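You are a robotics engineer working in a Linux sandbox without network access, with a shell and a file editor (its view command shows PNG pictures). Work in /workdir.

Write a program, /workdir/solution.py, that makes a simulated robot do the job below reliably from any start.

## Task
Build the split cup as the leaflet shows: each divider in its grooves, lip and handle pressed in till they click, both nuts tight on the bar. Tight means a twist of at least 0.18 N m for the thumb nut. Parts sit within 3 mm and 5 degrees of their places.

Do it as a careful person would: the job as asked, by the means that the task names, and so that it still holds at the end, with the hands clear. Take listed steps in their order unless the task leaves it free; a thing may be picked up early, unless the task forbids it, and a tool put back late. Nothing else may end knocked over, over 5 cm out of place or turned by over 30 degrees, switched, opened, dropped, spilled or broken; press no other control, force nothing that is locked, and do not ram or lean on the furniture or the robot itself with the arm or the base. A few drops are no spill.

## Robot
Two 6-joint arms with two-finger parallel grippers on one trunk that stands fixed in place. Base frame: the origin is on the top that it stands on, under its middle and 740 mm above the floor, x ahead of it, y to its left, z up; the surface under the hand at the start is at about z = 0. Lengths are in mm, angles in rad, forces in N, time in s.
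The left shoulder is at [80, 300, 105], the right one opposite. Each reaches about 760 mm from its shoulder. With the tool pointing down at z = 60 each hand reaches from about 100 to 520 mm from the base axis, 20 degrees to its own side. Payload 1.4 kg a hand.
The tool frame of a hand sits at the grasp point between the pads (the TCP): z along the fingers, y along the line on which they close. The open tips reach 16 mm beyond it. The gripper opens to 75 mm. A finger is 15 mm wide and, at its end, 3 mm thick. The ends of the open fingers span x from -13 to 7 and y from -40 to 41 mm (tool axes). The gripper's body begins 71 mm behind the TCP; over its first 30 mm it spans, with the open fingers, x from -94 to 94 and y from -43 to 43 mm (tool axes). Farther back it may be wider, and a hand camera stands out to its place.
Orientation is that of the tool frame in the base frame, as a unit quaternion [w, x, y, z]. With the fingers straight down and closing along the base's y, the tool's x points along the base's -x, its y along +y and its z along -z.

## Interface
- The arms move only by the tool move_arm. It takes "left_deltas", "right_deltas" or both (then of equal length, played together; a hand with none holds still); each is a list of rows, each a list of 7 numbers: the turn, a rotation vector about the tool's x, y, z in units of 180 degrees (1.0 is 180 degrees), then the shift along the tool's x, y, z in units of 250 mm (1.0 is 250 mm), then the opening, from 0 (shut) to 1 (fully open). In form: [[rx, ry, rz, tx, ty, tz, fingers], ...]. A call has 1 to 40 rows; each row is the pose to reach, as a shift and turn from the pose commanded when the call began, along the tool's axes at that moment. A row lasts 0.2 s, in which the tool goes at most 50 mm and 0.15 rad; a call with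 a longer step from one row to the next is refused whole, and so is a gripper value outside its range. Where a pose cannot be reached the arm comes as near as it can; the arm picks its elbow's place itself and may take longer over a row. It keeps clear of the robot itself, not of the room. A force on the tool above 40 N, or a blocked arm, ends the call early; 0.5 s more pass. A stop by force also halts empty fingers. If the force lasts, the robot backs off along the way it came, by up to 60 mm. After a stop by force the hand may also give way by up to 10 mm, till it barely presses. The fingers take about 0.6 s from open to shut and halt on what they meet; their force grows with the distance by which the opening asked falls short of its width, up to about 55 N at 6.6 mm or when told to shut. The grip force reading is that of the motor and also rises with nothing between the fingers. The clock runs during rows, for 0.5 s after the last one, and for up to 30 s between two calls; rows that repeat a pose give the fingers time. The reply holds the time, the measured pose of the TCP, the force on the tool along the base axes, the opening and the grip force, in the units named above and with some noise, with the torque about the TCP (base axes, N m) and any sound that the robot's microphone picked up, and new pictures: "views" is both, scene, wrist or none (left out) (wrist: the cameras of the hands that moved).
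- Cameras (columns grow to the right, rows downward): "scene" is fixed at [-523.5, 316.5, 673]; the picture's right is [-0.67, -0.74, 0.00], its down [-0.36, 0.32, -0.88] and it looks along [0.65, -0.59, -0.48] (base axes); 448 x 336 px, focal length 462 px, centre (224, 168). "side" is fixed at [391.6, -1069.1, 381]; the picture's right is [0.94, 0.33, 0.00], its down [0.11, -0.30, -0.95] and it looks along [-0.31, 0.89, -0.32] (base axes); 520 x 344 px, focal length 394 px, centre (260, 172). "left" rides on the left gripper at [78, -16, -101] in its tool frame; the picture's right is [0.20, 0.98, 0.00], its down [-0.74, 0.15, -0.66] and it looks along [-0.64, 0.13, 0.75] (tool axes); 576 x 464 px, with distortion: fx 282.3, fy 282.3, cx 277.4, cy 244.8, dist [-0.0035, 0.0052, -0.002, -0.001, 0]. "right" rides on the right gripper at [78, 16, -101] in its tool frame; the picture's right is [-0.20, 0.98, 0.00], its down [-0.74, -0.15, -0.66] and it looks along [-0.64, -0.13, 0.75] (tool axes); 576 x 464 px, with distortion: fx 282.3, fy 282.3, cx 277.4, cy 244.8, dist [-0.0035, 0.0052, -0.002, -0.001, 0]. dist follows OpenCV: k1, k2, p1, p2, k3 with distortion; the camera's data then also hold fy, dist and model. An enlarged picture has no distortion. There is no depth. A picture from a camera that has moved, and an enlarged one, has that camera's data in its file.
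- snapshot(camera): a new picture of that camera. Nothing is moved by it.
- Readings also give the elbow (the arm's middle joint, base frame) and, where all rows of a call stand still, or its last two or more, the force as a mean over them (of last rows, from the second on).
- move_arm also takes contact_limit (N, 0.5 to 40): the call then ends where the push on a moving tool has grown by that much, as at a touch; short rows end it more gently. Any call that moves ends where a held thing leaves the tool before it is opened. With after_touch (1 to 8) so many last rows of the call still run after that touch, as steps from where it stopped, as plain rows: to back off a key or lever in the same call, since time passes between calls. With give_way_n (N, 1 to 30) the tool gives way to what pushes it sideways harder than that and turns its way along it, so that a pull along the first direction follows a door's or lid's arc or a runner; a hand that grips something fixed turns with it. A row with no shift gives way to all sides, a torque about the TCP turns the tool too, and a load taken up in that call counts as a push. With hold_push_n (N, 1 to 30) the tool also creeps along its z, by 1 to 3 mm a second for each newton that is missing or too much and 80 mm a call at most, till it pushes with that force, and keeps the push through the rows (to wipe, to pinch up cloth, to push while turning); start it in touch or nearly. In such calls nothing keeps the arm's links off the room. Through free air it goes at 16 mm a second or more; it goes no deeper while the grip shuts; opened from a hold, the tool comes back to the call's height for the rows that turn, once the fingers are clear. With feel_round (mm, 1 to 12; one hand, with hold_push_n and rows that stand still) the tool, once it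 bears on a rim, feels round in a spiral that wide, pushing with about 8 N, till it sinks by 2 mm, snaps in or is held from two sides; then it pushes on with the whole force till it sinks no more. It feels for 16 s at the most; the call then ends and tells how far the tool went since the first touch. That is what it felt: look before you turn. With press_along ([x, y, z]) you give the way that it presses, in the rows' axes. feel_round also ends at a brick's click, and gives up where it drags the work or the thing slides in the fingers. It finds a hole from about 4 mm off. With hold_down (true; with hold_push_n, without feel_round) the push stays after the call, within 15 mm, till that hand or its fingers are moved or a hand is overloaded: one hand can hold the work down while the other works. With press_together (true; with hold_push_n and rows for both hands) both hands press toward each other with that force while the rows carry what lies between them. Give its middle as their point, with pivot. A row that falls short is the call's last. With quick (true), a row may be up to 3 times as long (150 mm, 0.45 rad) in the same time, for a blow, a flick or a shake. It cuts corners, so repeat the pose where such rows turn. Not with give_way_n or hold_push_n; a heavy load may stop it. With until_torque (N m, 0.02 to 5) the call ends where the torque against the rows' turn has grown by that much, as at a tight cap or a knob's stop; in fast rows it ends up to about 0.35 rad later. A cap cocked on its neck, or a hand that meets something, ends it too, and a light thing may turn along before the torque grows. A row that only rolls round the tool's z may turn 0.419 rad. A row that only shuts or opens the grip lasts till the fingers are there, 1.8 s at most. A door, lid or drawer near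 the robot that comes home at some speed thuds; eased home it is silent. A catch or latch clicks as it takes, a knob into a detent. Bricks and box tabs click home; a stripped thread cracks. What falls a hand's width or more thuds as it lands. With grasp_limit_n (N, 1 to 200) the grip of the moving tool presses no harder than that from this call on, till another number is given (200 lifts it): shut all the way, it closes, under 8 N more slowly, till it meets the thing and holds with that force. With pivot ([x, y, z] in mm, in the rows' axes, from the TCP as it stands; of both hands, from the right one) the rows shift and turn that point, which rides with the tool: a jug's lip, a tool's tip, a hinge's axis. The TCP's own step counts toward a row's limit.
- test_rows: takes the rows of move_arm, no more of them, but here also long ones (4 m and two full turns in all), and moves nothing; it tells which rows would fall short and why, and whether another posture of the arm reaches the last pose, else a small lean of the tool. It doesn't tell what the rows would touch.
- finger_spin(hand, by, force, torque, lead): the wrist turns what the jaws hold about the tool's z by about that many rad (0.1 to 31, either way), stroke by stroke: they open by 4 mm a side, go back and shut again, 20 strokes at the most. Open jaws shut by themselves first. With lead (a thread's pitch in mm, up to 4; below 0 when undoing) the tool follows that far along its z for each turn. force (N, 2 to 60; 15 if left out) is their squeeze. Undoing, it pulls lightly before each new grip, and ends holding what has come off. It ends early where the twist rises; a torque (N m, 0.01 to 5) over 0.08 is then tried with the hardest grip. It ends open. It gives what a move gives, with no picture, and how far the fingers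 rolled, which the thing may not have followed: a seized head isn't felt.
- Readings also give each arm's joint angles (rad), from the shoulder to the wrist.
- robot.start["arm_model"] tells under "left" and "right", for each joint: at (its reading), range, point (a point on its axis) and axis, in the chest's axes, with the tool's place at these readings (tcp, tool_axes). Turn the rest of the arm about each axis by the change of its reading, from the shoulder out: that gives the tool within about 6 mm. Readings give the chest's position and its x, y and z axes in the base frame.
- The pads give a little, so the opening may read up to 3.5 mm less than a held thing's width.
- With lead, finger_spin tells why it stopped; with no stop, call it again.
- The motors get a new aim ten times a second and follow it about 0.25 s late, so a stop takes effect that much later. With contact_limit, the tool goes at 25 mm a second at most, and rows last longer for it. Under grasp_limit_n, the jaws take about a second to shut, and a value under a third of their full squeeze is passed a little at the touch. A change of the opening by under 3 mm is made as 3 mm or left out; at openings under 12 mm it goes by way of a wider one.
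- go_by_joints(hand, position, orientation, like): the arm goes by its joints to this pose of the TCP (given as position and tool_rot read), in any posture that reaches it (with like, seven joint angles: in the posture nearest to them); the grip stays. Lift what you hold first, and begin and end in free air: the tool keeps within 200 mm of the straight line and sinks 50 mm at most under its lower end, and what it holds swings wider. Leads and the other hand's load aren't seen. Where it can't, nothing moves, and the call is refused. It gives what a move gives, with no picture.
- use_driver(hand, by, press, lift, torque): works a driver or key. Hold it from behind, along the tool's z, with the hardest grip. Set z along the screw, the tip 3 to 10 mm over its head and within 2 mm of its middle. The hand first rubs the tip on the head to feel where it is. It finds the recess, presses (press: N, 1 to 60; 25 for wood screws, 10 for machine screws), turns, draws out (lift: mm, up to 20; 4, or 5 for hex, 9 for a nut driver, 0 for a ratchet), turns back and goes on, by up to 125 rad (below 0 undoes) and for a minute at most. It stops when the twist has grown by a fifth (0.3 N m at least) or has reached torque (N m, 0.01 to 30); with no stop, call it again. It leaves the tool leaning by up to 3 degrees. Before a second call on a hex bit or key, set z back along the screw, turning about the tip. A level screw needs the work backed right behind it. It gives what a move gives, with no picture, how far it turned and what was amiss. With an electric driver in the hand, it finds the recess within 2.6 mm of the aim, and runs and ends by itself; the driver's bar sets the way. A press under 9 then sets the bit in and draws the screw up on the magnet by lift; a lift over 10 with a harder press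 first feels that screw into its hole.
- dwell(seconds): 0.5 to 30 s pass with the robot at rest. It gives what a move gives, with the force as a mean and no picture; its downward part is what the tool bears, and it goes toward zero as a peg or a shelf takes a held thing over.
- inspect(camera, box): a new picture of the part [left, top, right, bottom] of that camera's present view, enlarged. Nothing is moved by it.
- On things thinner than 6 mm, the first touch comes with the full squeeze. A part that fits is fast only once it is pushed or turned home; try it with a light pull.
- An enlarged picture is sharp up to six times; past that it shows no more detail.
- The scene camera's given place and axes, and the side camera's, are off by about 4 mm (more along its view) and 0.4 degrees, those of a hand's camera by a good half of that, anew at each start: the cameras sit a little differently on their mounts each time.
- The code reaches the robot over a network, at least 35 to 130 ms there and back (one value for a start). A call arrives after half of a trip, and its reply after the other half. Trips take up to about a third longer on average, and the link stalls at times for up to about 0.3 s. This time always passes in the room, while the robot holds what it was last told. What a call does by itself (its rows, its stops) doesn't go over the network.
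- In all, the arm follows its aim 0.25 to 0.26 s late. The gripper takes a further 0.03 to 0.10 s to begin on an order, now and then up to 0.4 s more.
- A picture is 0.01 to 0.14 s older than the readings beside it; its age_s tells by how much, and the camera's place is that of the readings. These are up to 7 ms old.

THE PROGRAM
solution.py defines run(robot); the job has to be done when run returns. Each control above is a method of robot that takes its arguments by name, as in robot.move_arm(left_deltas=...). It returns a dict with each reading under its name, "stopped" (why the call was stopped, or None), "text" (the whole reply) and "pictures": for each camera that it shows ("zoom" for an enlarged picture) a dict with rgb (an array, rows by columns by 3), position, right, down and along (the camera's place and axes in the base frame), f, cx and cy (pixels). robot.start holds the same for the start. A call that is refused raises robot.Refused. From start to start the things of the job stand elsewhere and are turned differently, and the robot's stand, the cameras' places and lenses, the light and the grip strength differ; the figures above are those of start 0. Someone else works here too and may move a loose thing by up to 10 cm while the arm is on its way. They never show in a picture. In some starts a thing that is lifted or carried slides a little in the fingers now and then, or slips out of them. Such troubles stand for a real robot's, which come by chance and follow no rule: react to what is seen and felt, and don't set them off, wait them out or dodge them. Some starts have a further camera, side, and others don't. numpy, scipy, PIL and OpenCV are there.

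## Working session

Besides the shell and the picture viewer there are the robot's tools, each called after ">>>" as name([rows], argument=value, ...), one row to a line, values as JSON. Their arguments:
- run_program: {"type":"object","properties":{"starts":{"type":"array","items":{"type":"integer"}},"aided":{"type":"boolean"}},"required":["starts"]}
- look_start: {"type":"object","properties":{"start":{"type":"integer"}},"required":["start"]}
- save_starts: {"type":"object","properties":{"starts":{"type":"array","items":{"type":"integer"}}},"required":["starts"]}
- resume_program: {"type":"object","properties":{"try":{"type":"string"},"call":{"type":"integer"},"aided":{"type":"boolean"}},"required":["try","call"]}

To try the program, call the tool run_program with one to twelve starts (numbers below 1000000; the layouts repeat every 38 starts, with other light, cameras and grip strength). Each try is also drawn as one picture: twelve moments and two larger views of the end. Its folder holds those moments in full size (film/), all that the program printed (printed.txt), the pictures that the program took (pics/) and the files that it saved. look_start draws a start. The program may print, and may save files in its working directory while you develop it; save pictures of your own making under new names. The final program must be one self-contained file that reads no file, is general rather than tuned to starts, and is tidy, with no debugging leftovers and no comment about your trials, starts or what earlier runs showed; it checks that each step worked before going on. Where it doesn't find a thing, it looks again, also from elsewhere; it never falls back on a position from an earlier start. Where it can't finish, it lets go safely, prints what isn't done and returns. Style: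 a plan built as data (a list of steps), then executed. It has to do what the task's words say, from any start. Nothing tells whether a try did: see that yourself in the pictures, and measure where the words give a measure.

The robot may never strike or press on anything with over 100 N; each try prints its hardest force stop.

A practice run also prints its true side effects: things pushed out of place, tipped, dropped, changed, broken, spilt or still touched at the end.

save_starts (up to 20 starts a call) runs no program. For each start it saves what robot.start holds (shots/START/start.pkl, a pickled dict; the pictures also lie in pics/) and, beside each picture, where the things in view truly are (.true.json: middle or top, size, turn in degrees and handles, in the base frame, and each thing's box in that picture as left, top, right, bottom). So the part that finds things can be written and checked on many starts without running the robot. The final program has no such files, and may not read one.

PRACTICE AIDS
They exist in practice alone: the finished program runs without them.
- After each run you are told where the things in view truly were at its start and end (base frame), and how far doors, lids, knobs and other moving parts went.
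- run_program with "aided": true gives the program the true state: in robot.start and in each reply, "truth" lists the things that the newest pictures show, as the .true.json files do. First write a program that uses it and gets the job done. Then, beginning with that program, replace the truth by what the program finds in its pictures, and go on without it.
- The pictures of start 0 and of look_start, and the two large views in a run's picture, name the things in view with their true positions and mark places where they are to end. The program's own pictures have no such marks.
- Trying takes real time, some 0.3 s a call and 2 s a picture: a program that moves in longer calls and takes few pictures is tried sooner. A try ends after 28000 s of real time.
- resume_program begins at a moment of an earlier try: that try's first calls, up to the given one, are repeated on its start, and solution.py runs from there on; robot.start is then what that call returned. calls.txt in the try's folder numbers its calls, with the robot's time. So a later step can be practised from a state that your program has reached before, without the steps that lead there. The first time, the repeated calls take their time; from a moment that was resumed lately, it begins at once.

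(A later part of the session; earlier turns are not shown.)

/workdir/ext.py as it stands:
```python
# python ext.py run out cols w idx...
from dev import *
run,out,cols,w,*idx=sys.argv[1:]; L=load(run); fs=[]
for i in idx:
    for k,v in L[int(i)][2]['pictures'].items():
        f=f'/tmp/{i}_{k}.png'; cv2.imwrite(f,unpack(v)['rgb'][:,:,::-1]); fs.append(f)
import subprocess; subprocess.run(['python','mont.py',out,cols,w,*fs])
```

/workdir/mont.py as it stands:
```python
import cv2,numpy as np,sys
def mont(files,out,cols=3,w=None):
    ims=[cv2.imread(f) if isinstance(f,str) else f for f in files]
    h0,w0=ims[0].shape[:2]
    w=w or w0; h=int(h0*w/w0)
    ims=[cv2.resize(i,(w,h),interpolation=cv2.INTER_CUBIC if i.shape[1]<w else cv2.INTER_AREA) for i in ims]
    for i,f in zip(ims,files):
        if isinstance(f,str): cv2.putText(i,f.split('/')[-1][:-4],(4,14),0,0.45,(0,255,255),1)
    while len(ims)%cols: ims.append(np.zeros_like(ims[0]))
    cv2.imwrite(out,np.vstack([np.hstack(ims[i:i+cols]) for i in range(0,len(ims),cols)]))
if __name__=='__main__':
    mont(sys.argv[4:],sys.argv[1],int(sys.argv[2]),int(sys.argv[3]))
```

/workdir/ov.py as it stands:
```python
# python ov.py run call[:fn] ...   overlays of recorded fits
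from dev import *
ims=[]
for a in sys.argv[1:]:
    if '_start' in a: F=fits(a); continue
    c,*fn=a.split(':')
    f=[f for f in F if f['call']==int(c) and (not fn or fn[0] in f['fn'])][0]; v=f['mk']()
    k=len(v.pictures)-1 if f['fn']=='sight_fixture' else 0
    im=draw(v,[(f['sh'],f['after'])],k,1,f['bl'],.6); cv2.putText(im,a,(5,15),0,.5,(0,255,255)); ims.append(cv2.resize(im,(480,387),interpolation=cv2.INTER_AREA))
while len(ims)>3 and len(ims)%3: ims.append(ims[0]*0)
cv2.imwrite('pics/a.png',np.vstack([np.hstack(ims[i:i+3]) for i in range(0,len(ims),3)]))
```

>>> run_program(starts=[21,3,6,9], aided=true)

```text
start 21: the program ran to its end; ended at 842 s after 698 calls; force stops 0; side effects: none; picture: runs/027_start21/film.png
truly, at the start (base frame, mm): narrow divider middle [409.0, -404.0, 47.0], turned -45.0 degrees; medium divider middle [494.0, -319.0, 47.0], turned -45.0 degrees; wide divider middle [467.0, -346.0, 47.0], turned -45.0 degrees; medium divider middle [383.0, -431.0, 47.0], turned -45.0 degrees; narrow divider middle [438.0, -375.0, 47.0], turned -45.0 degrees; clamp bar middle [156.0, -161.0, 6.0], turned -36.0 degrees; thumb nut middle [319.0, -506.0, 8.0], turned -12.0 degrees; thumb nut middle [492.0, -509.0, 8.0], turned -8.0 degrees; cup handle middle [58.0, -84.0, 42.0], turned -45.0 degrees; pouring lip middle [108.0, -36.0, 39.0], turned -45.0 degrees; leaflet middle [409.0, 1.0, 133.0], turned -30.0 degrees; split cup middle [277.0, -213.0, 59.0], turned -45.0 degrees; scraper middle [571.0, -532.0, 61.0], turned -45.0 degrees
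truly, at the end (base frame, mm): narrow divider middle [306.0, -189.0, 51.0], turned -45.0 degrees; medium divider middle [266.0, -230.0, 51.0], turned -45.0 degrees; wide divider middle [278.0, -216.0, 51.0], turned -45.0 degrees; medium divider middle [292.0, -202.0, 51.0], turned -44.0 degrees; narrow divider middle [252.0, -243.0, 51.0], turned -45.0 degrees; clamp bar middle [156.0, -161.0, 6.0], turned -36.0 degrees; thumb nut middle [319.0, -506.0, 8.0], turned -12.0 degrees; thumb nut middle [492.0, -509.0, 8.0], turned -8.0 degrees; cup handle middle [215.0, -153.0, 55.0], turned -45.0 degrees; pouring lip middle [332.0, -268.0, 71.0], turned -45.0 degrees; split cup middle [276.0, -213.0, 59.0], turned -45.0 degrees; leaflet middle [409.0, 1.0, 133.0], turned -30.0 degrees; scraper middle [571.0, -532.0, 61.0], turned -45.0 degrees; scraper middle [614.0, -489.0, 61.0], turned -45.0 degrees
Trying to slide in the first medium divider: INJECTED drop.
Trying to click in the lip: INJECTED drop.
Trying to click in the handle: INJECTED drop.
Trying to lay the bar over the studs: the hand met something on its way down.
Trying to lay the bar over the studs: the hand met something on its way down.
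Trying to lay the bar over the studs: the hand met something on its way down.
Trying to lay the bar over the studs: the hand met something on its way down.
Trying to lay the bar over the studs: the hand met something on its way down.
Trying to lay the bar over the studs: the hand met something on its way down.
Not done: lay the bar over the studs; find the first nut; find the second nut; screw the first nut tight; screw the second nut tight.
cpu 65 calls 699 pictures 144

start 3: the program ran to its end; ended at 1534 s after 1418 calls; force stops 0; side effects: none; picture: runs/027_start3/film.png
truly, at the start (base frame, mm): narrow divider middle [254.0, -425.0, 47.0], turned -90.0 degrees; medium divider middle [374.0, -425.0, 47.0], turned -90.0 degrees; wide divider middle [336.0, -425.0, 47.0], turned -90.0 degrees; medium divider middle [216.0, -425.0, 47.0], turned -90.0 degrees; narrow divider middle [294.0, -425.0, 47.0], turned -90.0 degrees; clamp bar middle [235.0, -59.0, 6.0], turned -97.0 degrees; thumb nut middle [147.0, -431.0, 8.0], turned -104.0 degrees; thumb nut middle [375.0, -551.0, 8.0], turned -73.0 degrees; cup handle middle [231.0, 50.0, 42.0], turned -90.0 degrees; pouring lip middle [301.0, 48.0, 39.0], turned -90.0 degrees; scraper middle [278.0, -630.0, 61.0], turned -90.0 degrees; scraper middle [338.0, -630.0, 61.0], turned -90.0 degrees; beaker middle [253.0, -730.0, 45.0], turned -90.0 degrees; flat stick middle [235.0, 505.0, 109.0], turned 180.0 degrees; paddle middle [363.0, -730.0, 83.0], turned -90.0 degrees; drip glass middle [218.0, 505.0, 50.0], turned -90.0 degrees
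truly, at the end (base frame, mm): narrow divider middle [333.0, -201.0, 51.0], turned 90.0 degrees; medium divider middle [276.0, -200.0, 51.0], turned 90.0 degrees; wide divider middle [295.0, -200.0, 51.0], turned 90.0 degrees; medium divider middle [314.0, -200.0, 51.0], turned 90.0 degrees; narrow divider middle [257.0, -200.0, 51.0], turned 90.0 degrees; clamp bar middle [294.0, -200.0, 99.0], turned 89.0 degrees; thumb nut middle [364.0, -201.0, 112.0], turned -146.0 degrees; thumb nut middle [375.0, -551.0, 8.0], turned -73.0 degrees; cup handle middle [295.0, -111.0, 55.0], turned -90.0 degrees; pouring lip middle [295.0, -274.0, 71.0], turned -90.0 degrees; scraper middle [278.0, -630.0, 61.0], turned -90.0 degrees; scraper middle [338.0, -630.0, 61.0], turned -90.0 degrees; flat stick middle [235.0, 505.0, 109.0], turned 180.0 degrees; split cup middle [295.0, -197.0, 59.0], turned -90.0 degrees; drip glass middle [218.0, 505.0, 50.0], turned -90.0 degrees; beaker middle [253.0, -730.0, 45.0], turned -90.0 degrees
Trying to slide in the first medium divider: INJECTED drop.
Trying to click in the lip: INJECTED drop.
Trying to click in the handle: INJECTED drop.
Trying to lay the bar over the studs: INJECTED drop.
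Trying to screw the first nut tight: INJECTED drop.
Trying to screw the first nut tight: the fingers don't get round the nut.
Trying to screw the first nut tight: the fingers don't get round the nut.
Trying to screw the first nut tight: the fingers don't get round the nut.
Trying to screw the first nut tight: the nut isn't where it was.
Trying to screw the first nut tight: the nut isn't where it was.
Not done: screw the first nut tight; screw the second nut tight.
cpu 76 calls 1419 pictures 238

start 6: the program ran to its end; ended at 1493 s after 1206 calls; force stops 0; side effects: none; picture: runs/027_start6/film.png
truly, at the start (base frame, mm): narrow divider middle [254.0, -425.0, 47.0], turned -90.0 degrees; medium divider middle [374.0, -425.0, 47.0], turned -90.0 degrees; wide divider middle [336.0, -425.0, 47.0], turned -90.0 degrees; medium divider middle [216.0, -425.0, 47.0], turned -90.0 degrees; narrow divider middle [294.0, -425.0, 47.0], turned -90.0 degrees; clamp bar middle [275.0, -71.0, 6.0], turned -92.0 degrees; thumb nut middle [165.0, -425.0, 8.0], turned -87.0 degrees; thumb nut middle [144.0, -501.0, 8.0], turned -67.0 degrees; cup handle middle [231.0, 50.0, 42.0], turned -90.0 degrees; pouring lip middle [301.0, 48.0, 39.0], turned -90.0 degrees; scraper middle [278.0, -630.0, 61.0], turned -90.0 degrees; beaker middle [253.0, -730.0, 45.0], turned -90.0 degrees; scraper middle [338.0, -630.0, 61.0], turned -90.0 degrees; paddle middle [363.0, -730.0, 83.0], turned -90.0 degrees; mixer stand middle [278.0, -910.0, 77.0], turned -90.0 degrees; leaflet middle [447.0, 690.0, 133.0], turned -90.0 degrees
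truly, at the end (base frame, mm): narrow divider middle [333.0, -200.0, 51.0], turned 90.0 degrees; medium divider middle [276.0, -200.0, 51.0], turned 90.0 degrees; wide divider middle [294.0, -201.0, 51.0], turned 90.0 degrees; medium divider middle [314.0, -200.0, 51.0], turned 90.0 degrees; narrow divider middle [257.0, -199.0, 51.0], turned 90.0 degrees; clamp bar middle [294.0, -200.0, 99.0], turned -91.0 degrees; thumb nut middle [225.0, -200.0, 112.0], turned 136.0 degrees; thumb nut middle [363.0, -200.0, 112.0], turned 121.0 degrees; cup handle middle [295.0, -110.0, 55.0], turned -90.0 degrees; pouring lip middle [294.0, -274.0, 71.0], turned -90.0 degrees; scraper middle [278.0, -630.0, 61.0], turned -90.0 degrees; scraper middle [338.0, -630.0, 61.0], turned -90.0 degrees; split cup middle [294.0, -196.0, 59.0], turned -90.0 degrees; beaker middle [253.0, -730.0, 45.0], turned -90.0 degrees; paddle middle [363.0, -730.0, 83.0], turned -90.0 degrees; leaflet middle [447.0, 690.0, 133.0], turned -90.0 degrees
Trying to slide in the first medium divider: INJECTED drop.
Trying to click in the lip: INJECTED drop.
Trying to click in the handle: INJECTED drop.
Trying to lay the bar over the studs: INJECTED drop.
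Trying to screw the first nut tight: the nut isn't where it was.
Trying to screw the first nut tight: INJECTED drop.
The split cup is built.
cpu 77 calls 1207 pictures 233

start 9: the program ran to its end; ended at 938 s after 791 calls; force stops 0; side effects: split body tipped; split body is still touched; picture: runs/027_start9/film.png
truly, at the start (base frame, mm): narrow divider middle [254.0, -425.0, 47.0], turned -90.0 degrees; medium divider middle [374.0, -425.0, 47.0], turned -90.0 degrees; wide divider middle [336.0, -425.0, 47.0], turned -90.0 degrees; medium divider middle [216.0, -425.0, 47.0], turned -90.0 degrees; narrow divider middle [294.0, -425.0, 47.0], turned -90.0 degrees; clamp bar middle [188.0, -69.0, 6.0], turned -94.0 degrees; thumb nut middle [203.0, -568.0, 8.0], turned -99.0 degrees; thumb nut middle [338.0, -518.0, 8.0], turned -68.0 degrees; cup handle middle [231.0, 50.0, 42.0], turned -90.0 degrees; pouring lip middle [301.0, 48.0, 39.0], turned -90.0 degrees; scraper middle [278.0, -630.0, 61.0], turned -89.0 degrees; beaker middle [253.0, -730.0, 45.0], turned -90.0 degrees; scraper middle [338.0, -630.0, 61.0], turned -90.0 degrees; paddle middle [363.0, -730.0, 83.0], turned -90.0 degrees; mixer stand middle [278.0, -910.0, 77.0], turned -90.0 degrees; leaflet middle [447.0, 690.0, 133.0], turned -90.0 degrees
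truly, at the end (base frame, mm): narrow divider middle [33.0, -490.0, 55.0], turned -30.0 degrees; medium divider middle [68.0, -452.0, 78.0], turned -30.0 degrees; wide divider middle [56.0, -465.0, 70.0], turned -30.0 degrees; medium divider middle [44.0, -477.0, 63.0], turned -30.0 degrees; narrow divider middle [81.0, -440.0, 85.0], turned -30.0 degrees; clamp bar middle [188.0, -69.0, 6.0], turned -94.0 degrees; thumb nut middle [203.0, -568.0, 8.0], turned -99.0 degrees; thumb nut middle [338.0, -518.0, 8.0], turned -68.0 degrees; cup handle middle [231.0, 50.0, 43.0], turned -90.0 degrees; pouring lip middle [2.0, -443.0, 121.0], turned 149.0 degrees; split cup middle [59.0, -470.0, 76.0], turned 150.0 degrees; scraper middle [278.0, -630.0, 61.0], turned -89.0 degrees; scraper middle [338.0, -630.0, 61.0], turned -90.0 degrees; beaker middle [253.0, -730.0, 45.0], turned -90.0 degrees; paddle middle [363.0, -730.0, 83.0], turned -90.0 degrees; leaflet middle [447.0, 690.0, 133.0], turned -90.0 degrees
Trying to slide in the first medium divider: INJECTED drop.
Trying to click in the lip: INJECTED drop.
Trying to click in the handle: INJECTED drop.
Trying to click in the handle: the hand met something on its way down.
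Trying to click in the handle: the hand met something on its way down.
Trying to click in the handle: the cup isn't where it was.
Trying to click in the handle: the hand met something on its way down.
Trying to click in the handle: the cup isn't to be seen.
Not done: click in the handle; find the bar; lay the bar over the studs; find the first nut; find the second nut; screw the first nut tight; screw the second nut tight.
cpu 72 calls 792 pictures 188
```

```bash
cd /workdir && awk '/STEP click in the handle 0/{p=1} p' runs/027_start9/debug.txt | sed 's/slid .*//' | cut -c1-140 | head -48
```

```text
[503] STEP click in the handle 0
[503]   holds [10.79 18.33] tips [ 0. 21. 17.] lean 0.21 heading 90.25
[513]   fixture stand 0.85 [ 0.38  0.22  0.09 -0.09 -0.02  0.06]
[513]   resting handle 0.89 [ 1.21 -0.03  0.18  0.15 -2.45 -0.29]
[515]   settle 1 0.64
[520]   settle 2 0.45
[521]   grip 15.4 [-0.04  0.13  0.06 -0.04 -0.15 -0.03]
[522]   held handle 0.93 [ 0.04 -0.32 -0.04 -0.18  0.04  0.06] 
[527] TROUBLE INJECTED drop
[529] ext picture
[529] STEP click in the handle 1
[533]   holds [11.06 18.92] tips [ 0. 21. 17.] lean 0.21 heading 90.01
[540]   fixture stand 0.79 [-0.31  0.36 -0.17  0.18 -0.02  0.  ]
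[540]   resting handle 0.91 [-0.32  0.34 -0.3  -0.31 -0.16  0.11]
[540]   holds [ 9.91 17.63] tips [ 0. 21. 17.] lean 0.21 heading 90.13
[550]   fixture stand 0.85 [ 0.82 -0.42  0.21 -0.19 -0.12 -0.08]
[550]   resting handle 0.82 [ 0.74  0.06 -0.1  -0.04 -1.25 -0.14]
[552]   settle 1 0.73
[558]   settle 3 0.48
[559]   grip 15.4 [ 0.32 -0.06 -1.05 -0.4   0.19 -0.12]
[560]   held handle 0.88 [ 0.01 -0.52  0.03 -0.08  0.07  0.06] 
[572]   held handle 0.63 [-0.14 -0.33  0.2  -0.11  0.08 -0.04] 
[572]   SLID
[572]   fixture cup 0.88 [ 0.29  0.05 -0.13 -0.29 -0.   -0.04]
[573]   settle 0 0.31
[575]   held handle 0.71 [-0.06 -0.17  0.32 -0.07 -0.08  0.06] 
[575]   fixture cup 0.9 [ 0.44 -0.02 -0.01  0.   -0.15  0.06]
[575]   lined up 0.63 [-0.62 -0.12 32.72] [-0.11 -0.13  0.29]
[580]   settle 4 0.42
[582]   held handle 0.73 [-0.08 -0.15  0.22 -0.13 -0.03  0.06] 
[582]   fixture cup 0.89 [ 0.18 -0.48 -0.12  0.04  0.18 -0.28]
[582]   lined up 0.63 [-0.54  0.32 27.56] [-0.12 -0.01  0.18]
[583]   entered [ 0.93  2.18 15.37] [ 0.44 -0.39  0.01] [0.3 0.8 0.8]
[584]   HELD UP [ 0.54  2.05  9.54  0.53 -0.47  0.09]
[584] TROUBLE the hand met something on its way down
[586] ext picture
[586] STEP click in the handle 2
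[595]   HELD UP [ 1.04  6.08 10.69  3.1  -1.01 -0.02]
[595] TROUBLE the hand met something on its way down
[597] ext picture
[597] STEP click in the handle 3
[610]   held handle 0.72 [-0.04 -0.41 -0.04 -0.38 -0.12  0.1 ] 
[610]   fixture cup 0.23 [ 0.58  0.7   0.63 -0.37 -0.18  0.98]
[610] TROUBLE the cup isn't where it was
[612] ext picture
[612] STEP click in the handle 4
[621]   HELD UP [ 3.27  6.12 13.06  3.12 -1.99 -0.09]
[621] TROUBLE the hand met something on its way down
```

```bash
cd /workdir && awk '/STEP screw the first nut tight 0/{p=1} p' runs/027_start3/debug.txt | sed 's/slid .*//' | grep -v "turn [1-9]\|fixture\|ext pic" | cut -c1-150 | head -34;  awk '/STEP lay the bar over the studs 0/{p=1} p' runs/027_start21/debug.txt | grep "holds\|HELD\|rest" | cut -c1-150 | head -12
```

```text
[753] STEP screw the first nut tight 0
[753]   holds [0.07 0.11 0.18 0.39 0.67] tips [ 0.  -3.   1.5] lean 0.0 heading -88.32
[767]   resting nut 0.95 [-0.28 -1.89  1.14  0.03 -0.11  0.15]
[768]   settle 0 0.5
[770]   settle 0 0.38
[771]   grip 28.1 [ 0.62 -0.21  0.49  0.28  0.13  0.16]
[772]   held nut 0.94 [ 0.06  0.38  0.35 -0.23  0.04 -0.05] 
[772]   way out 21.16 [0. 0. 7.]
[780] TROUBLE INJECTED drop
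[782] STEP screw the first nut tight 1
[797]   find nut 0.8 1.01 [ 179.35 -490.58   -5.24] 2.57
[798]   find nut 0.35 1.01 [ 289.89 -623.01    1.44] 25.62
[798]   holds [0.06 0.07 0.07 0.15 0.17] tips [ 0.  -3.   1.5] lean 0.0 heading -57.43
[812]   resting nut 0.91 [ 0.25 -1.25  0.62  0.01 -0.04  0.18]
[816]   settle 3 0.58
[826]   settle 8 1.88
[827]   grip 28.1 [ 0.4   1.48  4.07  0.23 -0.09  0.04]
[828]   held nut 0.85 [ 0.07 -0.05 -0.2  -0.27  0.    0.03] 
[828]   way out 22.63 [0. 0. 7.]
[838]   held nut 0.84 [ 0.02  0.11 -0.13 -0.06 -0.01  0.  ] 
[846]   settle 7 0.31
[848]   held nut 0.85 [ 0.04  0.15 -0.15  0.02  0.    0.01] 
[848]   lined up 1.01 [ 0.29  0.97 15.63] [ 0.11 -0.03  0.16]
[849]   settle 0 0.35
[851]   held nut 0.83 [ 0.01  0.08 -0.1  -0.06 -0.02  0.  ] 
[851]   lined up 1.05 [-0.2   1.03 10.09] [ 0.05  0.09 -0.07]
[859]   settle 8 0.57
[861]   held nut 0.84 [ 0.03  0.08 -0.07 -0.05 -0.    0.01] 
[861]   lined up 0.82 [ 0.23 -0.79 13.77] [-0.13 -0.03 -0.01]
[869]   settle 8 0.47
[871]   held nut 0.81 [ 0.02  0.06 -0.07 -0.08 -0.01  0.01] 
[871]   lined up 0.56 [-0.36 -0.43 11.32] [ 0.   -0.05 -0.12]
[872]   entered [ 0.35 -1.05  4.87] [ 0.11 -0.25 -0.27] [2.3 2.2 3.8]
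[880]    turn 0 0.01 [-0.34 -1.31  2.18 -0.31 -0.09 -0.15] -0.07 39.4 0.1
[626]   holds [ 38.62  51.39 133.16 153.54 162.43] tips [ 0. 58.  3.] lean -0.26 heading 54.84
[633]   HELD UP [-1.64 -0.29  5.35  0.32 -0.3   0.33]
[637]   holds [ 48.62  51.39 133.16 162.43 163.5 ] tips [ 0. 58.  3.] lean -0.26 heading 54.84
[644]   HELD UP [-1.75 -0.28  5.13  0.22 -0.36  0.18]
[648]   holds [ 51.39  58.62 133.16 162.43 163.5 ] tips [ 0. 58.  5.] lean -0.5 heading 54.84
[656]   HELD UP [-3.16  1.29 13.85  0.7  -0.58 -0.46]
[660]   holds [ 58.62  61.39 133.16 162.43 163.5 ] tips [ 0. 58.  3.] lean -0.26 heading 54.84
[667]   HELD UP [-1.27 -0.41  5.17  0.45 -0.12 -0.09]
[671]   holds [ 61.39  68.62 133.16 162.43 163.5 ] tips [ 0. 58.  5.] lean -0.5 heading 54.84
[679]   HELD UP [-1.36 -0.12 15.72  0.74 -1.08 -0.2 ]
[683]   holds [ 68.62  71.39 133.16 162.43 163.5 ] tips [ 0. 58.  3.] lean -0.26 heading 54.84
[691]   HELD UP [-1.74  1.12 15.43  1.63 -1.13 -0.24]
```

```bash
cd /workdir && grep "^\[57[25]\]" runs/027_start9/debug.txt | cut -c1-160; python ov.py 027_start9 560:held 572:held 582:held && cp pics/a.png pics/b.png && python ext.py 027_start9 pics/a.png 3 480 585 586 597
```

```text
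[572]   held handle 0.63 [-0.14 -0.33  0.2  -0.11  0.08 -0.04] slid 0.7 [-0.12  3.45  1.71  8.15 -0.   -0.04]
[572]   SLID
[572]   fixture cup 0.88 [ 0.29  0.05 -0.13 -0.29 -0.   -0.04]
[575]   held handle 0.71 [-0.06 -0.17  0.32 -0.07 -0.08  0.06] slid 0.65 [-0.03 -4.81  0.25 -9.07  0.01 -0.01]
[575]   fixture cup 0.9 [ 0.44 -0.02 -0.01  0.   -0.15  0.06]
[575]   lined up 0.63 [-0.62 -0.12 32.72] [-0.11 -0.13  0.29]
```

View /workdir/pics/b.png

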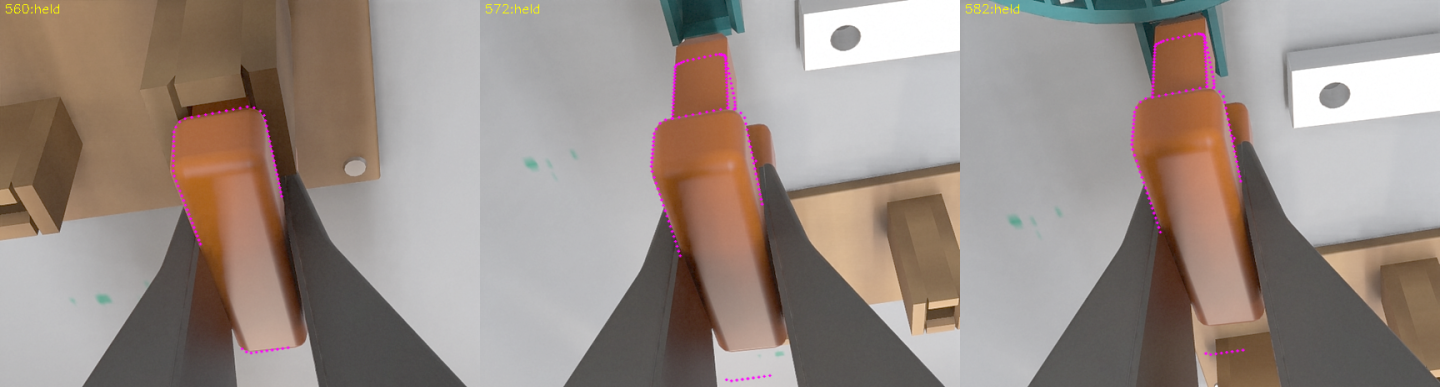

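View /workdir/pics/a.png

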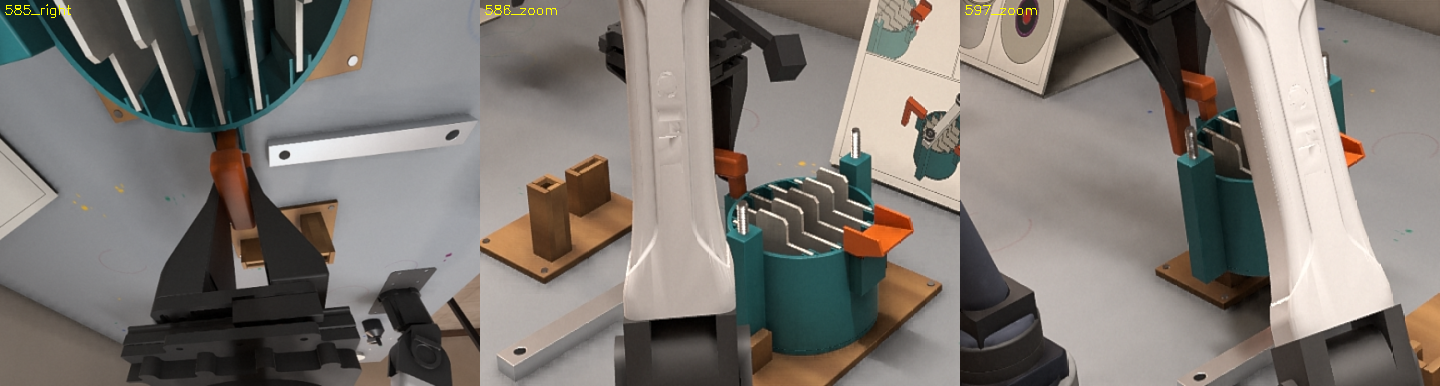

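```bash
cd /workdir && cat LIB && cat build.py && wc -l src/*.py && python build.py $(cat LIB) && cat dev_head.py
```

```text
geo chain shapes models vision calibration arm survey parts bench job plan
import sys,re
def join(names):
    out=[]
    for n in names:
        t=open(n if '/' in n or n.endswith('.py') else f'src/{n}.py').read()
        t=re.sub(r'^from \w+ import \*\n','',t,flags=re.M).strip('\n')
        out.append(t)
    return '\n\n\n'.join(out)+'\n'
if __name__=='__main__':
    open('solution.py','w').write(join(sys.argv[1:]+['dev_head.py']))
  172 src/arm.py
  234 src/bench.py
   73 src/calibration.py
   99 src/chain.py
   84 src/geo.py
  378 src/job.py
  106 src/models.py
   73 src/parts.py
   99 src/plan.py
  105 src/shapes.py
   85 src/survey.py
  244 src/vision.py
 1752 total
import pickle as _pk, time as _tm, traceback as _tb
class _Rec:
    def __init__(s,robot):
        s._r=robot; s.start=robot.start; s.Refused=robot.Refused; s.log=[('start',{},s._slim(robot.start))]
    def _slim(s,r):
        r=dict(r); r['pictures']={k:dict(v,rgb=cv2.imencode('.png',v['rgb'])[1].tobytes()) for k,v in (r.get('pictures') or {}).items()}
        return r
    def __getattr__(s,name):
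        def call(**kw):
            try: r=getattr(s._r,name)(**kw)
            except s.Refused as e:
                s.log.append((name,kw,{'refused':str(e)})); raise
            s.log.append((name,kw,s._slim(r))); return r
        return call
_REC=None; _OUT=None
def dbg(*a):
    with np.printoptions(precision=2,suppress=True,linewidth=250):
        print(f'[{len(_REC.log)-1 if _REC else 0}]',*[round(float(x),2) if isinstance(x,(float,np.floating)) else x for x in a],file=_OUT,flush=True)
_run=run
def run(robot):
    global _REC,_OUT
    _OUT=open('debug.txt','w')
    _REC=_Rec(robot); t=_tm.process_time()
    try: _run(_REC)
    except Exception: print(_tb.format_exc())
    finally:
        print('cpu',round(_tm.process_time()-t),'calls',len(_REC.log),'pictures',sum(len(e[2].get('pictures',())) for e in _REC.log))
        _pk.dump(_REC.log,open('log.pkl','wb'))
def g6(a,b):
    g=gap_between(a,b); return np.r_[g[:3],np.degrees(g[3:])]
def ext(arm,point,zoom=4,cam=None):
    P=arm.robot.start['pictures']; cam=cam or ('side' if 'side' in P else 'scene'); p=P[cam]; v=np.array(point)-p['position']; d=v@p['along']
    H,W=p['rgb'].shape[:2]; a,b=W/zoom/2,H/zoom/2
    u=np.clip(p['cx']+p['f']*(v@p['right'])/d,a,W-a); w=np.clip(p['cy']+p['f']*(v@p['down'])/d,b,H-b)
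    arm.robot.inspect(camera=cam,box=[float(u-a),float(w-b),float(u+a),float(w+b)]); dbg('ext picture')
def t6(a,b): return twist_of(inverse(a)@b)*[1,1,1,57.3,57.3,57.3]
_SAVED=[]
def _wrap(cls,name):
    f=getattr(cls,name)
    def g(self,view,what,*a,**k):
        shape=FIXTURES[what] if isinstance(what,str) else what.kind.shape
        get=lambda:self.frames[what] if isinstance(what,str) else self.place(what)
        names={id(v):n for n,v in globals().items() if isinstance(v,Shape)}
        rec=dict(call=len(_REC.log)-1,n=len(view.pictures),fn=name,shape=names[id(shape)],before=get(),hand=view.hand,camera=view.camera,opening=view.opening,blockers=[(names[id(s)],p) for s,p in self.things(what)])
        _SAVED.append(rec)
        try: return f(self,view,what,*a,**k)
        finally: rec['after']=rec['camera']@inverse(view.camera)@get(); _pk.dump(_SAVED,open('fits.pkl','wb'))
    setattr(cls,name,g)
for _n in ('sight_fixture','sight_resting','sight_held'): _wrap(Bench,_n)
def truth(*names):
    for e in _REC.log[::-1]:
        if e[2].get('truth'): return [(t['name'][-4:],*t['centre'],t['yaw']) for t in e[2]['truth'] if any(t['name'].endswith(n) for n in names) and t['centre'][2]>30]
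def trouble_pictures(bench):
    p=bench.arm.pose[:3,3]*[1,1,0]+[0,0,60]; bench.arm.robot.snapshot(camera='right'); ext(bench.arm,p,3)
```

```bash
cd /workdir && cat src/job.py
```

```text
from bench import *

# ---------------------------------------------------------------- taking stock


def find_cup(bench):
    views = survey(bench.arm)
    calibrate(bench.arm, views)
    bench.keep(views)
    bench.frames["cup"] = bench.arm.calibration.place("cup")


def find_dividers(bench):
    slots = [shifted(x, 0, BOARD_TOP) for x in RACK_SLOTS]
    view = bench.find_fixture("rack")
    rack, evidence = bench.frames["rack"], np.zeros((5, 5))
    for i, slot in enumerate(slots):
        blockers = [(RACK, rack)] + [(NARROW, rack @ other) for other in slots if other is not slot]
        for j, kind in enumerate(DIVIDERS):
            evidence[i, j] = view.locate(kind.shape, rack @ slot, kind.play, blockers, reach=3).evidence()
    dbg(evidence[:, ::2].T)  #DBG
    bench.parts += [Part(DIVIDERS[j], "rack", slots[i]) for i, j in zip(*linear_sum_assignment(evidence, maximize=True))]


def find_lip_and_handle(bench):
    bench.find_fixture("stand")
    bench.parts += [Part(POURING_LIP, "stand", LIP_IN_STAND), Part(CUP_HANDLE, "stand", HANDLE_IN_STAND)]


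def find_on_table(bench, kind):
    bench.parts.append(Part(kind, "table", bench.find_loose(kind)))


def find_again(bench, part, seat):
    """Look for a part that was moved or has slipped from the fingers."""
    kind, last_seen = part.kind, bench.place(part)
    for guess in (seat, part.source):
        if guess and guess.holder != "table" and np.linalg.norm((bench.place(guess) - last_seen)[:2, 3]) < 25:
            trial = Part(kind, guess.holder, guess.rest)
            hover(bench, trial, choose_hold(bench, trial, seat), 50)
            if look_at(bench, trial, trial.holder):
                part.holder, part.rest, part.missing = trial.holder, trial.rest, False
                return
    part.rest, part.holder, part.missing = bench.find_loose(kind, last_seen), "table", False


# ---------------------------------------------------------------- taking a part


def awkwardness(arm, target):
    """How ill a pose suits the arm: a wrist that is rolled far, or can't bend far enough."""
    joints = arm.joints_for(target)
    if joints is None or abs(joints[5]) > arm.chain.high[5] - 0.06:
        return np.inf
    lean = np.linalg.norm(gap_between(arm.calibration.hand(joints), target)[3:])
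    return (joints[5] / 1.6) ** 4 + np.degrees(lean)


def facing(bench, part, seat):
    """Of the turns of a seat that are all the same to the held part, the one that suits the arm best."""
    return min((Seat(seat.holder, seat.rest @ turned(z=turn)) for turn in part.kind.turns),
               key=lambda choice: awkwardness(bench.arm, hand_for(bench, part, choice, 0)))


def choose_hold(bench, part, seat):
    """The hold that suits best both where the part lies and where it is to go."""
    def cost_at(place, hold):
        cost = awkwardness(bench.arm, place @ hold)
        return cost if np.isinf(cost) else cost + bench.crowding(place @ hold, part)

    choices, turns = [], [turned(z=turn) for turn in part.kind.turns]
    for rank, hold in enumerate(part.kind.holds):
        at_seat = min(cost_at(bench.place(seat) @ turn, hold) for turn in turns)
        for turn in turns:
            gaps = [gap_between(bench.place(part) @ turn @ hold, failed) for failed in part.failed_holds]
            failures = sum(np.abs(gap / [15, 15, 15, 0.2, 0.2, 0.7]).max() < 1 for gap in gaps)
            choices.append((0.5 * rank + 10 * failures + 0.3 * at_seat + cost_at(bench.place(part) @ turn, hold), turn, hold))
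    cost, turn, hold = min(choices, key=lambda choice: choice[0])
    dbg("  holds", np.sort([choice[0] for choice in choices])[:5], "tips", apply(hold, (0, 0, TIP)), "lean", hold[1, 2], "heading", heading_of(bench.place(part) @ turn) + 90)  #DBG
    if cost > 100:
        raise Trouble(f"the {part.kind.name} leaves the hand no room")
    part.rest = part.rest @ turn
    return hold


def look_at(bench, part, fixture, learn=False):
    """Bring the places of a part and of the fixture at it up to date. Tells whether the part was seen."""
    subjects = [apply(bench.place(part), part.kind.shape.points)]
    if fixture in FIXTURES:
        subjects.append(apply(bench.frames[fixture], FIXTURES[fixture].points))
    view = bench.arm.look(*subjects)
    wide = replace(view, pictures=view.pictures[::-1])
    if part.holder == "hand" and not bench.sight_held(view, part):
        return False
    if fixture in FIXTURES:
        bench.sight_fixture(wide, fixture, learn)
    return part.holder == "hand" or bench.sight_resting(bench.arm.calibration.posed(view), part)


def hover(bench, part, hold, clearance):
    """Bring the open fingers over a part, that far above its top. Tells how far they are above their hold."""
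    height = part.kind.shape.corners[:, 2].max() - apply(hold, (0, 0, TIP))[2] + clearance
    bench.travel(shifted(z=height) @ bench.place(part) @ hold, part.kind.opening)
    bench.arm.come_to_rest()
    return height


def check_resting(bench, part, learn=False):
    part.missing = not look_at(bench, part, part.holder, learn)
    if part.missing:
        raise Trouble(f"the {part.kind.name} isn't where it was")


def check_held(bench, part, fixture=None, learn=False):
    if not look_at(bench, part, fixture, learn):
        raise Trouble(f"the {part.kind.name} isn't seen between the fingers")


def grips(arm, kind):
    return abs(arm.opening - kind.width) < min(1.8, kind.width / 2)


def close_on(bench, part, hold, opening=0):
    arm, target = bench.arm, bench.place(part) @ hold
    if arm.settle(target, (0, 0, TIP), 0.6) > 3:
        raise Trouble(f"the fingers don't get round the {part.kind.name}")
    arm.set_opening(opening)
    dbg("  grip", arm.opening, g6(target, arm.pose))  #DBG
    if not grips(arm, part.kind):
        raise Trouble(f"the fingers missed the {part.kind.name}")


def take(bench, part, seat):
    """Shut the fingers on a part, without lifting it."""
    arm, hold = bench.arm, choose_hold(bench, part, seat)
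    part.failed_holds += (bench.place(part) @ hold,)
    height = hover(bench, part, hold, 14)
    check_resting(bench, part, learn=True)
    target = bench.place(part) @ hold
    arm.settle(shifted(z=height - 8) @ target, (0, 0, TIP), 1)
    arm.lower(target)
    close_on(bench, part, hold)
    part.failed_holds = part.failed_holds[:-1]
    if part.holder != "cup":
        part.source = Seat(part.holder, part.rest)
    # The pads centre the part between them and square it up.
    offset = twist_of(inverse(arm.pose) @ target) * [1, 0, 1, 0, 1, 0]
    part.holder = "hand"
    part.rest = part.gripped = nudge(offset) @ inverse(hold)
    check_held(bench, part)
    part.gripped = part.rest


def lift(bench, part):
    arm, start = bench.arm, bench.arm.goal_pose
    if bench.place(part)[2, 3] < BOARD_TOP / 2:
        shift = bench.way_out(part)
        arm.glide(shifted(z=shift[2]) @ start, step=4)
        start = pose(shift) @ start
        part.source = Seat("table", shifted(*shift[:2]) @ part.source.rest)
        arm.glide(start, step=6)
    arm.glide(shifted(z=32) @ start, bench.lowest_point(), 6)


# ---------------------------------------------------------------- putting a part in


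def hand_for(bench, part, seat, height, aside=(0, 0)):
    """The pose of the hand that holds the part that high over its seat."""
    return bench.place(seat) @ shifted(*aside, height) @ inverse(part.rest)


def off_seat(bench, part, seat):
    """The part's shift (mm) and turn (degrees) from its seat."""
    within = inverse(bench.place(seat)) @ bench.place(part)
    turn = min((turn_vector(within @ turned(z=turn)) for turn in part.kind.turns), key=np.linalg.norm)
    return within[:3, 3], np.degrees(turn)


def height_over(bench, part, seat):
    return off_seat(bench, part, seat)[0][2]


def sits_in(bench, part, seat, height):
    """Whether the part is in line with its seat, and no higher over it than that."""
    shift, turn = off_seat(bench, part, seat)
    return np.abs(shift[:2]).max() < 2.5 and -4 < shift[2] < height and np.abs(turn[:2]).max() < 4


def check_room(bench, part, seat):
    room = bench.room_for_hand(hand_for(bench, part, seat, 0), round(bench.arm.opening), part)
    if room < 0: dbg("  ROOM", part.kind.name, room)  #DBG
    if room < -2:
        raise Trouble(f"the {part.kind.name} sits too far askew in the fingers")


def line_up(bench, part, seat, aside):
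    """Bring the part's feet just over what takes them, and look till they are seen there."""
    for height in (part.kind.travel + 7, *[part.kind.travel + 3.5] * 3):
        check_room(bench, part, seat)
        bench.arm.settle(hand_for(bench, part, seat, height, aside), apply(part.rest, part.kind.feet), 0.45)
        check_held(bench, part, seat.holder)
        wanted = apply(bench.place(seat) @ shifted(*aside, height), part.kind.feet)
        miss = np.linalg.norm((apply(bench.place(part), part.kind.feet) - wanted)[:, :2], axis=1).max()
        dbg("  lined up", miss, *off_seat(bench, part, seat))  #DBG
        if miss < 0.8 and height < part.kind.travel + 4:
            return


def lead_in(bench, part, seat):
    """Carry the part to its seat and start it there, trying again a little aside where it catches."""
    arm, kind = bench.arm, part.kind
    check_room(bench, part, seat)
    bench.travel(hand_for(bench, part, seat, kind.travel + 20))
    arm.come_to_rest()
    check_held(bench, part, seat.holder, learn=True)
    for aside in ((0, 0), (0, -1), (0, 0), (0, 1), (1, 0), (-1, 0), (0, -2), (0, 2)):
        line_up(bench, part, seat, aside)
        arm.glide(hand_for(bench, part, seat, kind.started - 4, aside), bench.lowest_point(), 2)
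        dbg("  entered", *off_seat(bench, part, seat), arm.force)  #DBG
        if height_over(bench, part, seat) < kind.started:
            return
    raise Trouble(f"the {kind.name} doesn't go in")


def bring(bench, part, seat):
    """Have the part in hand and started in its seat. Tells the seat as turned to suit the hand."""
    if part is not bench.held:
        take(bench, part, seat)
        if sits_in(bench, part, seat, part.kind.started):
            return min((Seat(seat.holder, seat.rest @ turned(z=turn)) for turn in part.kind.turns),
                       key=lambda choice: -bench.place(choice)[:3, 0] @ bench.place(part)[:3, 0])
        lift(bench, part)
    seat = facing(bench, part, seat)
    lead_in(bench, part, seat)
    return seat


def let_go(bench, part, seat):
    """Open the fingers, go up, and see that the part sits in its seat."""
    arm = bench.arm
    arm.set_opening(part.kind.width + 7)
    part.holder, part.rest = seat.holder, seat.rest
    arm.glide(shifted(z=50) @ arm.goal_pose, step=8)
    arm.set_opening(part.kind.opening)
    check_resting(bench, part)
    dbg("  SEATED", part.kind.name, *off_seat(bench, part, seat))  #DBG
    if not sits_in(bench, part, seat, 2.5):
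        raise Trouble(f"the {part.kind.name} isn't in its place")
    part.rest = seat.rest


def slide_in(bench, part, seat):
    arm, seat = bench.arm, bring(bench, part, seat)
    arm.lower(hand_for(bench, part, seat, 0), bench.lowest_point())
    dbg("  down", *off_seat(bench, part, seat), arm.force)  #DBG
    for force in (5, 10, 15):
        arm.bear_down(force, bench.lowest_point())
        dbg("  pressed", force, *off_seat(bench, part, seat), arm.force)  #DBG
        if height_over(bench, part, seat) < 1.5:
            break
    arm.bear_down(1, bench.lowest_point())
    let_go(bench, part, seat)


def set_down(bench, part, place):
    """Lower the held part onto the table, by feel alone, and let it go."""
    arm = bench.arm
    bench.travel(shifted(z=20) @ place @ inverse(part.rest))
    for height in range(18, -3, -3):
        arm.glide(shifted(z=height) @ place @ inverse(part.rest), bench.lowest_point())
        if (arm.pose - arm.goal_pose)[2, 3] > 3:
            break
    arm.set_opening(part.kind.opening)
    bench.hand_over(part, "table", place)
    bench.rise()


def put_back(bench):
    part = bench.held
    if part and part.source.holder == "table":
        set_down(bench, part, part.source.rest)
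    elif part:
        slide_in(bench, part, part.source)


def lay_aside(bench):
    """Lay a part that has nowhere else to go on the bare table."""
    part, chain = bench.held, bench.arm.chain
    if part:
        spot, place = bench.bare_spot(), bench.place(part)
        axes = turned(z=chain.bearing(spot) - chain.bearing(place[:3, 3])) @ pose(axes=place)
        set_down(bench, part, pose(spot - [0, 0, apply(axes, part.kind.shape.corners)[:, 2].min()], axes))


def click_in(bench, part, seat):
    arm, seat = bench.arm, bring(bench, part, seat)
    arm.lower(hand_for(bench, part, seat, 0.5), bench.lowest_point())
    dbg("  down", *off_seat(bench, part, seat), arm.force)  #DBG
    for force in (9, 14, 19, 24, 28, 32):
        arm.bear_down(force, bench.lowest_point())
        dbg("  pressed", force, *off_seat(bench, part, seat), arm.force)  #DBG
        arm.bear_down(2, bench.lowest_point())
        if arm.heard("snap", "click"):
            break
    let_go(bench, part, seat)
    if not arm.heard("snap", "click"):
        raise Trouble(f"the {part.kind.name} hasn't clicked")


# ---------------------------------------------------------------- screwing a nut on

STROKE = 210.0       # degrees
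THREAD_PITCH = 1.25
TURNING_HOLD = pinch(-3, 5.5)
LIGHT_SQUEEZE = 3.0  # mm short of the nut's width: the fingers slip before the thread can suffer
# Twists as read from the wrist's wind-up (N m); up to 0.15 of that may be friction.
SNUG, ENOUGH, TIGHT = 0.17, 0.36, 0.55


def turn_about(arm, axis, hold, start, end, sink=0.0):
    """Take the hand clockwise down the thread, from one angle to another (degrees). Tells the twist it then bears."""
    goals = [arm.goal]
    for angle in np.linspace(start, end, int(abs(end - start) / 7.1) + 2)[1:]:
        place = axis @ shifted(z=-sink - THREAD_PITCH * angle / 360) @ turned(z=-angle)
        goals.append(arm.reachable_joints(place @ hold, inverse(hold)[:3, 3], goals[-1]))
    arm.play(goals[1:])
    twist = (arm.goal - arm.joints)[-1] * JOINT_STIFFNESS[-1]
    dbg("   turn", end, twist, t6(place @ hold, arm.pose), arm.torque[2], arm.opening, arm.reply["right_grip_force"])  #DBG
    return twist


def stroke(bench, part, seat):
    """Turn the gripped nut till the wrist or the thread ends, let go and turn back. Tells whether it is tight."""
    arm, kind, height = bench.arm, part.kind, height_over(bench, part, seat)
    axis = bench.place(seat) @ shifted(z=height)
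    hold, angle, twist, strained, tight = inverse(axis) @ arm.pose, 0.0, 0.0, 0.0, False
    while angle < STROKE and not tight:
        opening, step = (0, 1.2) if twist > SNUG else (kind.width - LIGHT_SQUEEZE, 21 if height < 2 else 70)
        if opening != arm.asked_opening:
            arm.set_opening(opening)
        start, angle = angle, min(angle + step, STROKE)
        twist = turn_about(arm, axis, hold, start, angle, sink=2 * (height > kind.travel - 1))
        strained += step * (twist > ENOUGH)
        tight = twist > TIGHT or strained > 20
    eased = angle - np.degrees(twist / JOINT_STIFFNESS[-1])
    turn_about(arm, axis, hold, angle, eased)
    arm.set_opening(kind.opening)
    bench.hand_over(part, "cup", axis @ shifted(z=-THREAD_PITCH * angle / 360))
    turn_about(arm, axis, hold, eased, 0, sink=-2)
    arm.come_to_rest()
    return tight


def screw_on(bench, part, seat):
    arm, kind, hold = bench.arm, part.kind, TURNING_HOLD
    heading = arm.chain.bearing(bench.place(seat)[:3, 3]) + STROKE / 2 - 90
    seat = Seat(seat.holder, seat.rest @ turned(z=heading - heading_of(bench.place(seat))))
    if part.holder == "cup":
        part.rest = seat.rest @ shifted(z=height_over(bench, part, seat))
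        hover(bench, part, hold, 10)
        check_resting(bench, part)
    else:
        if part is not bench.held:
            take(bench, part, seat)
            lift(bench, part)
        lead_in(bench, part, seat)
        bench.hand_over(part, "cup")
    for count in range(18):
        if arm.asked_opening:
            part.rest = seat.rest @ shifted(z=height_over(bench, part, seat))
            close_on(bench, part, hold, kind.width - LIGHT_SQUEEZE)
        tight = stroke(bench, part, seat)
        check_resting(bench, part)
        dbg("  NUT", count, *off_seat(bench, part, seat), truth("nut", "cup"))  #DBG
        if tight and sits_in(bench, part, seat, 2):
            return
    raise Trouble(f"the {kind.name} doesn't come tight")
```

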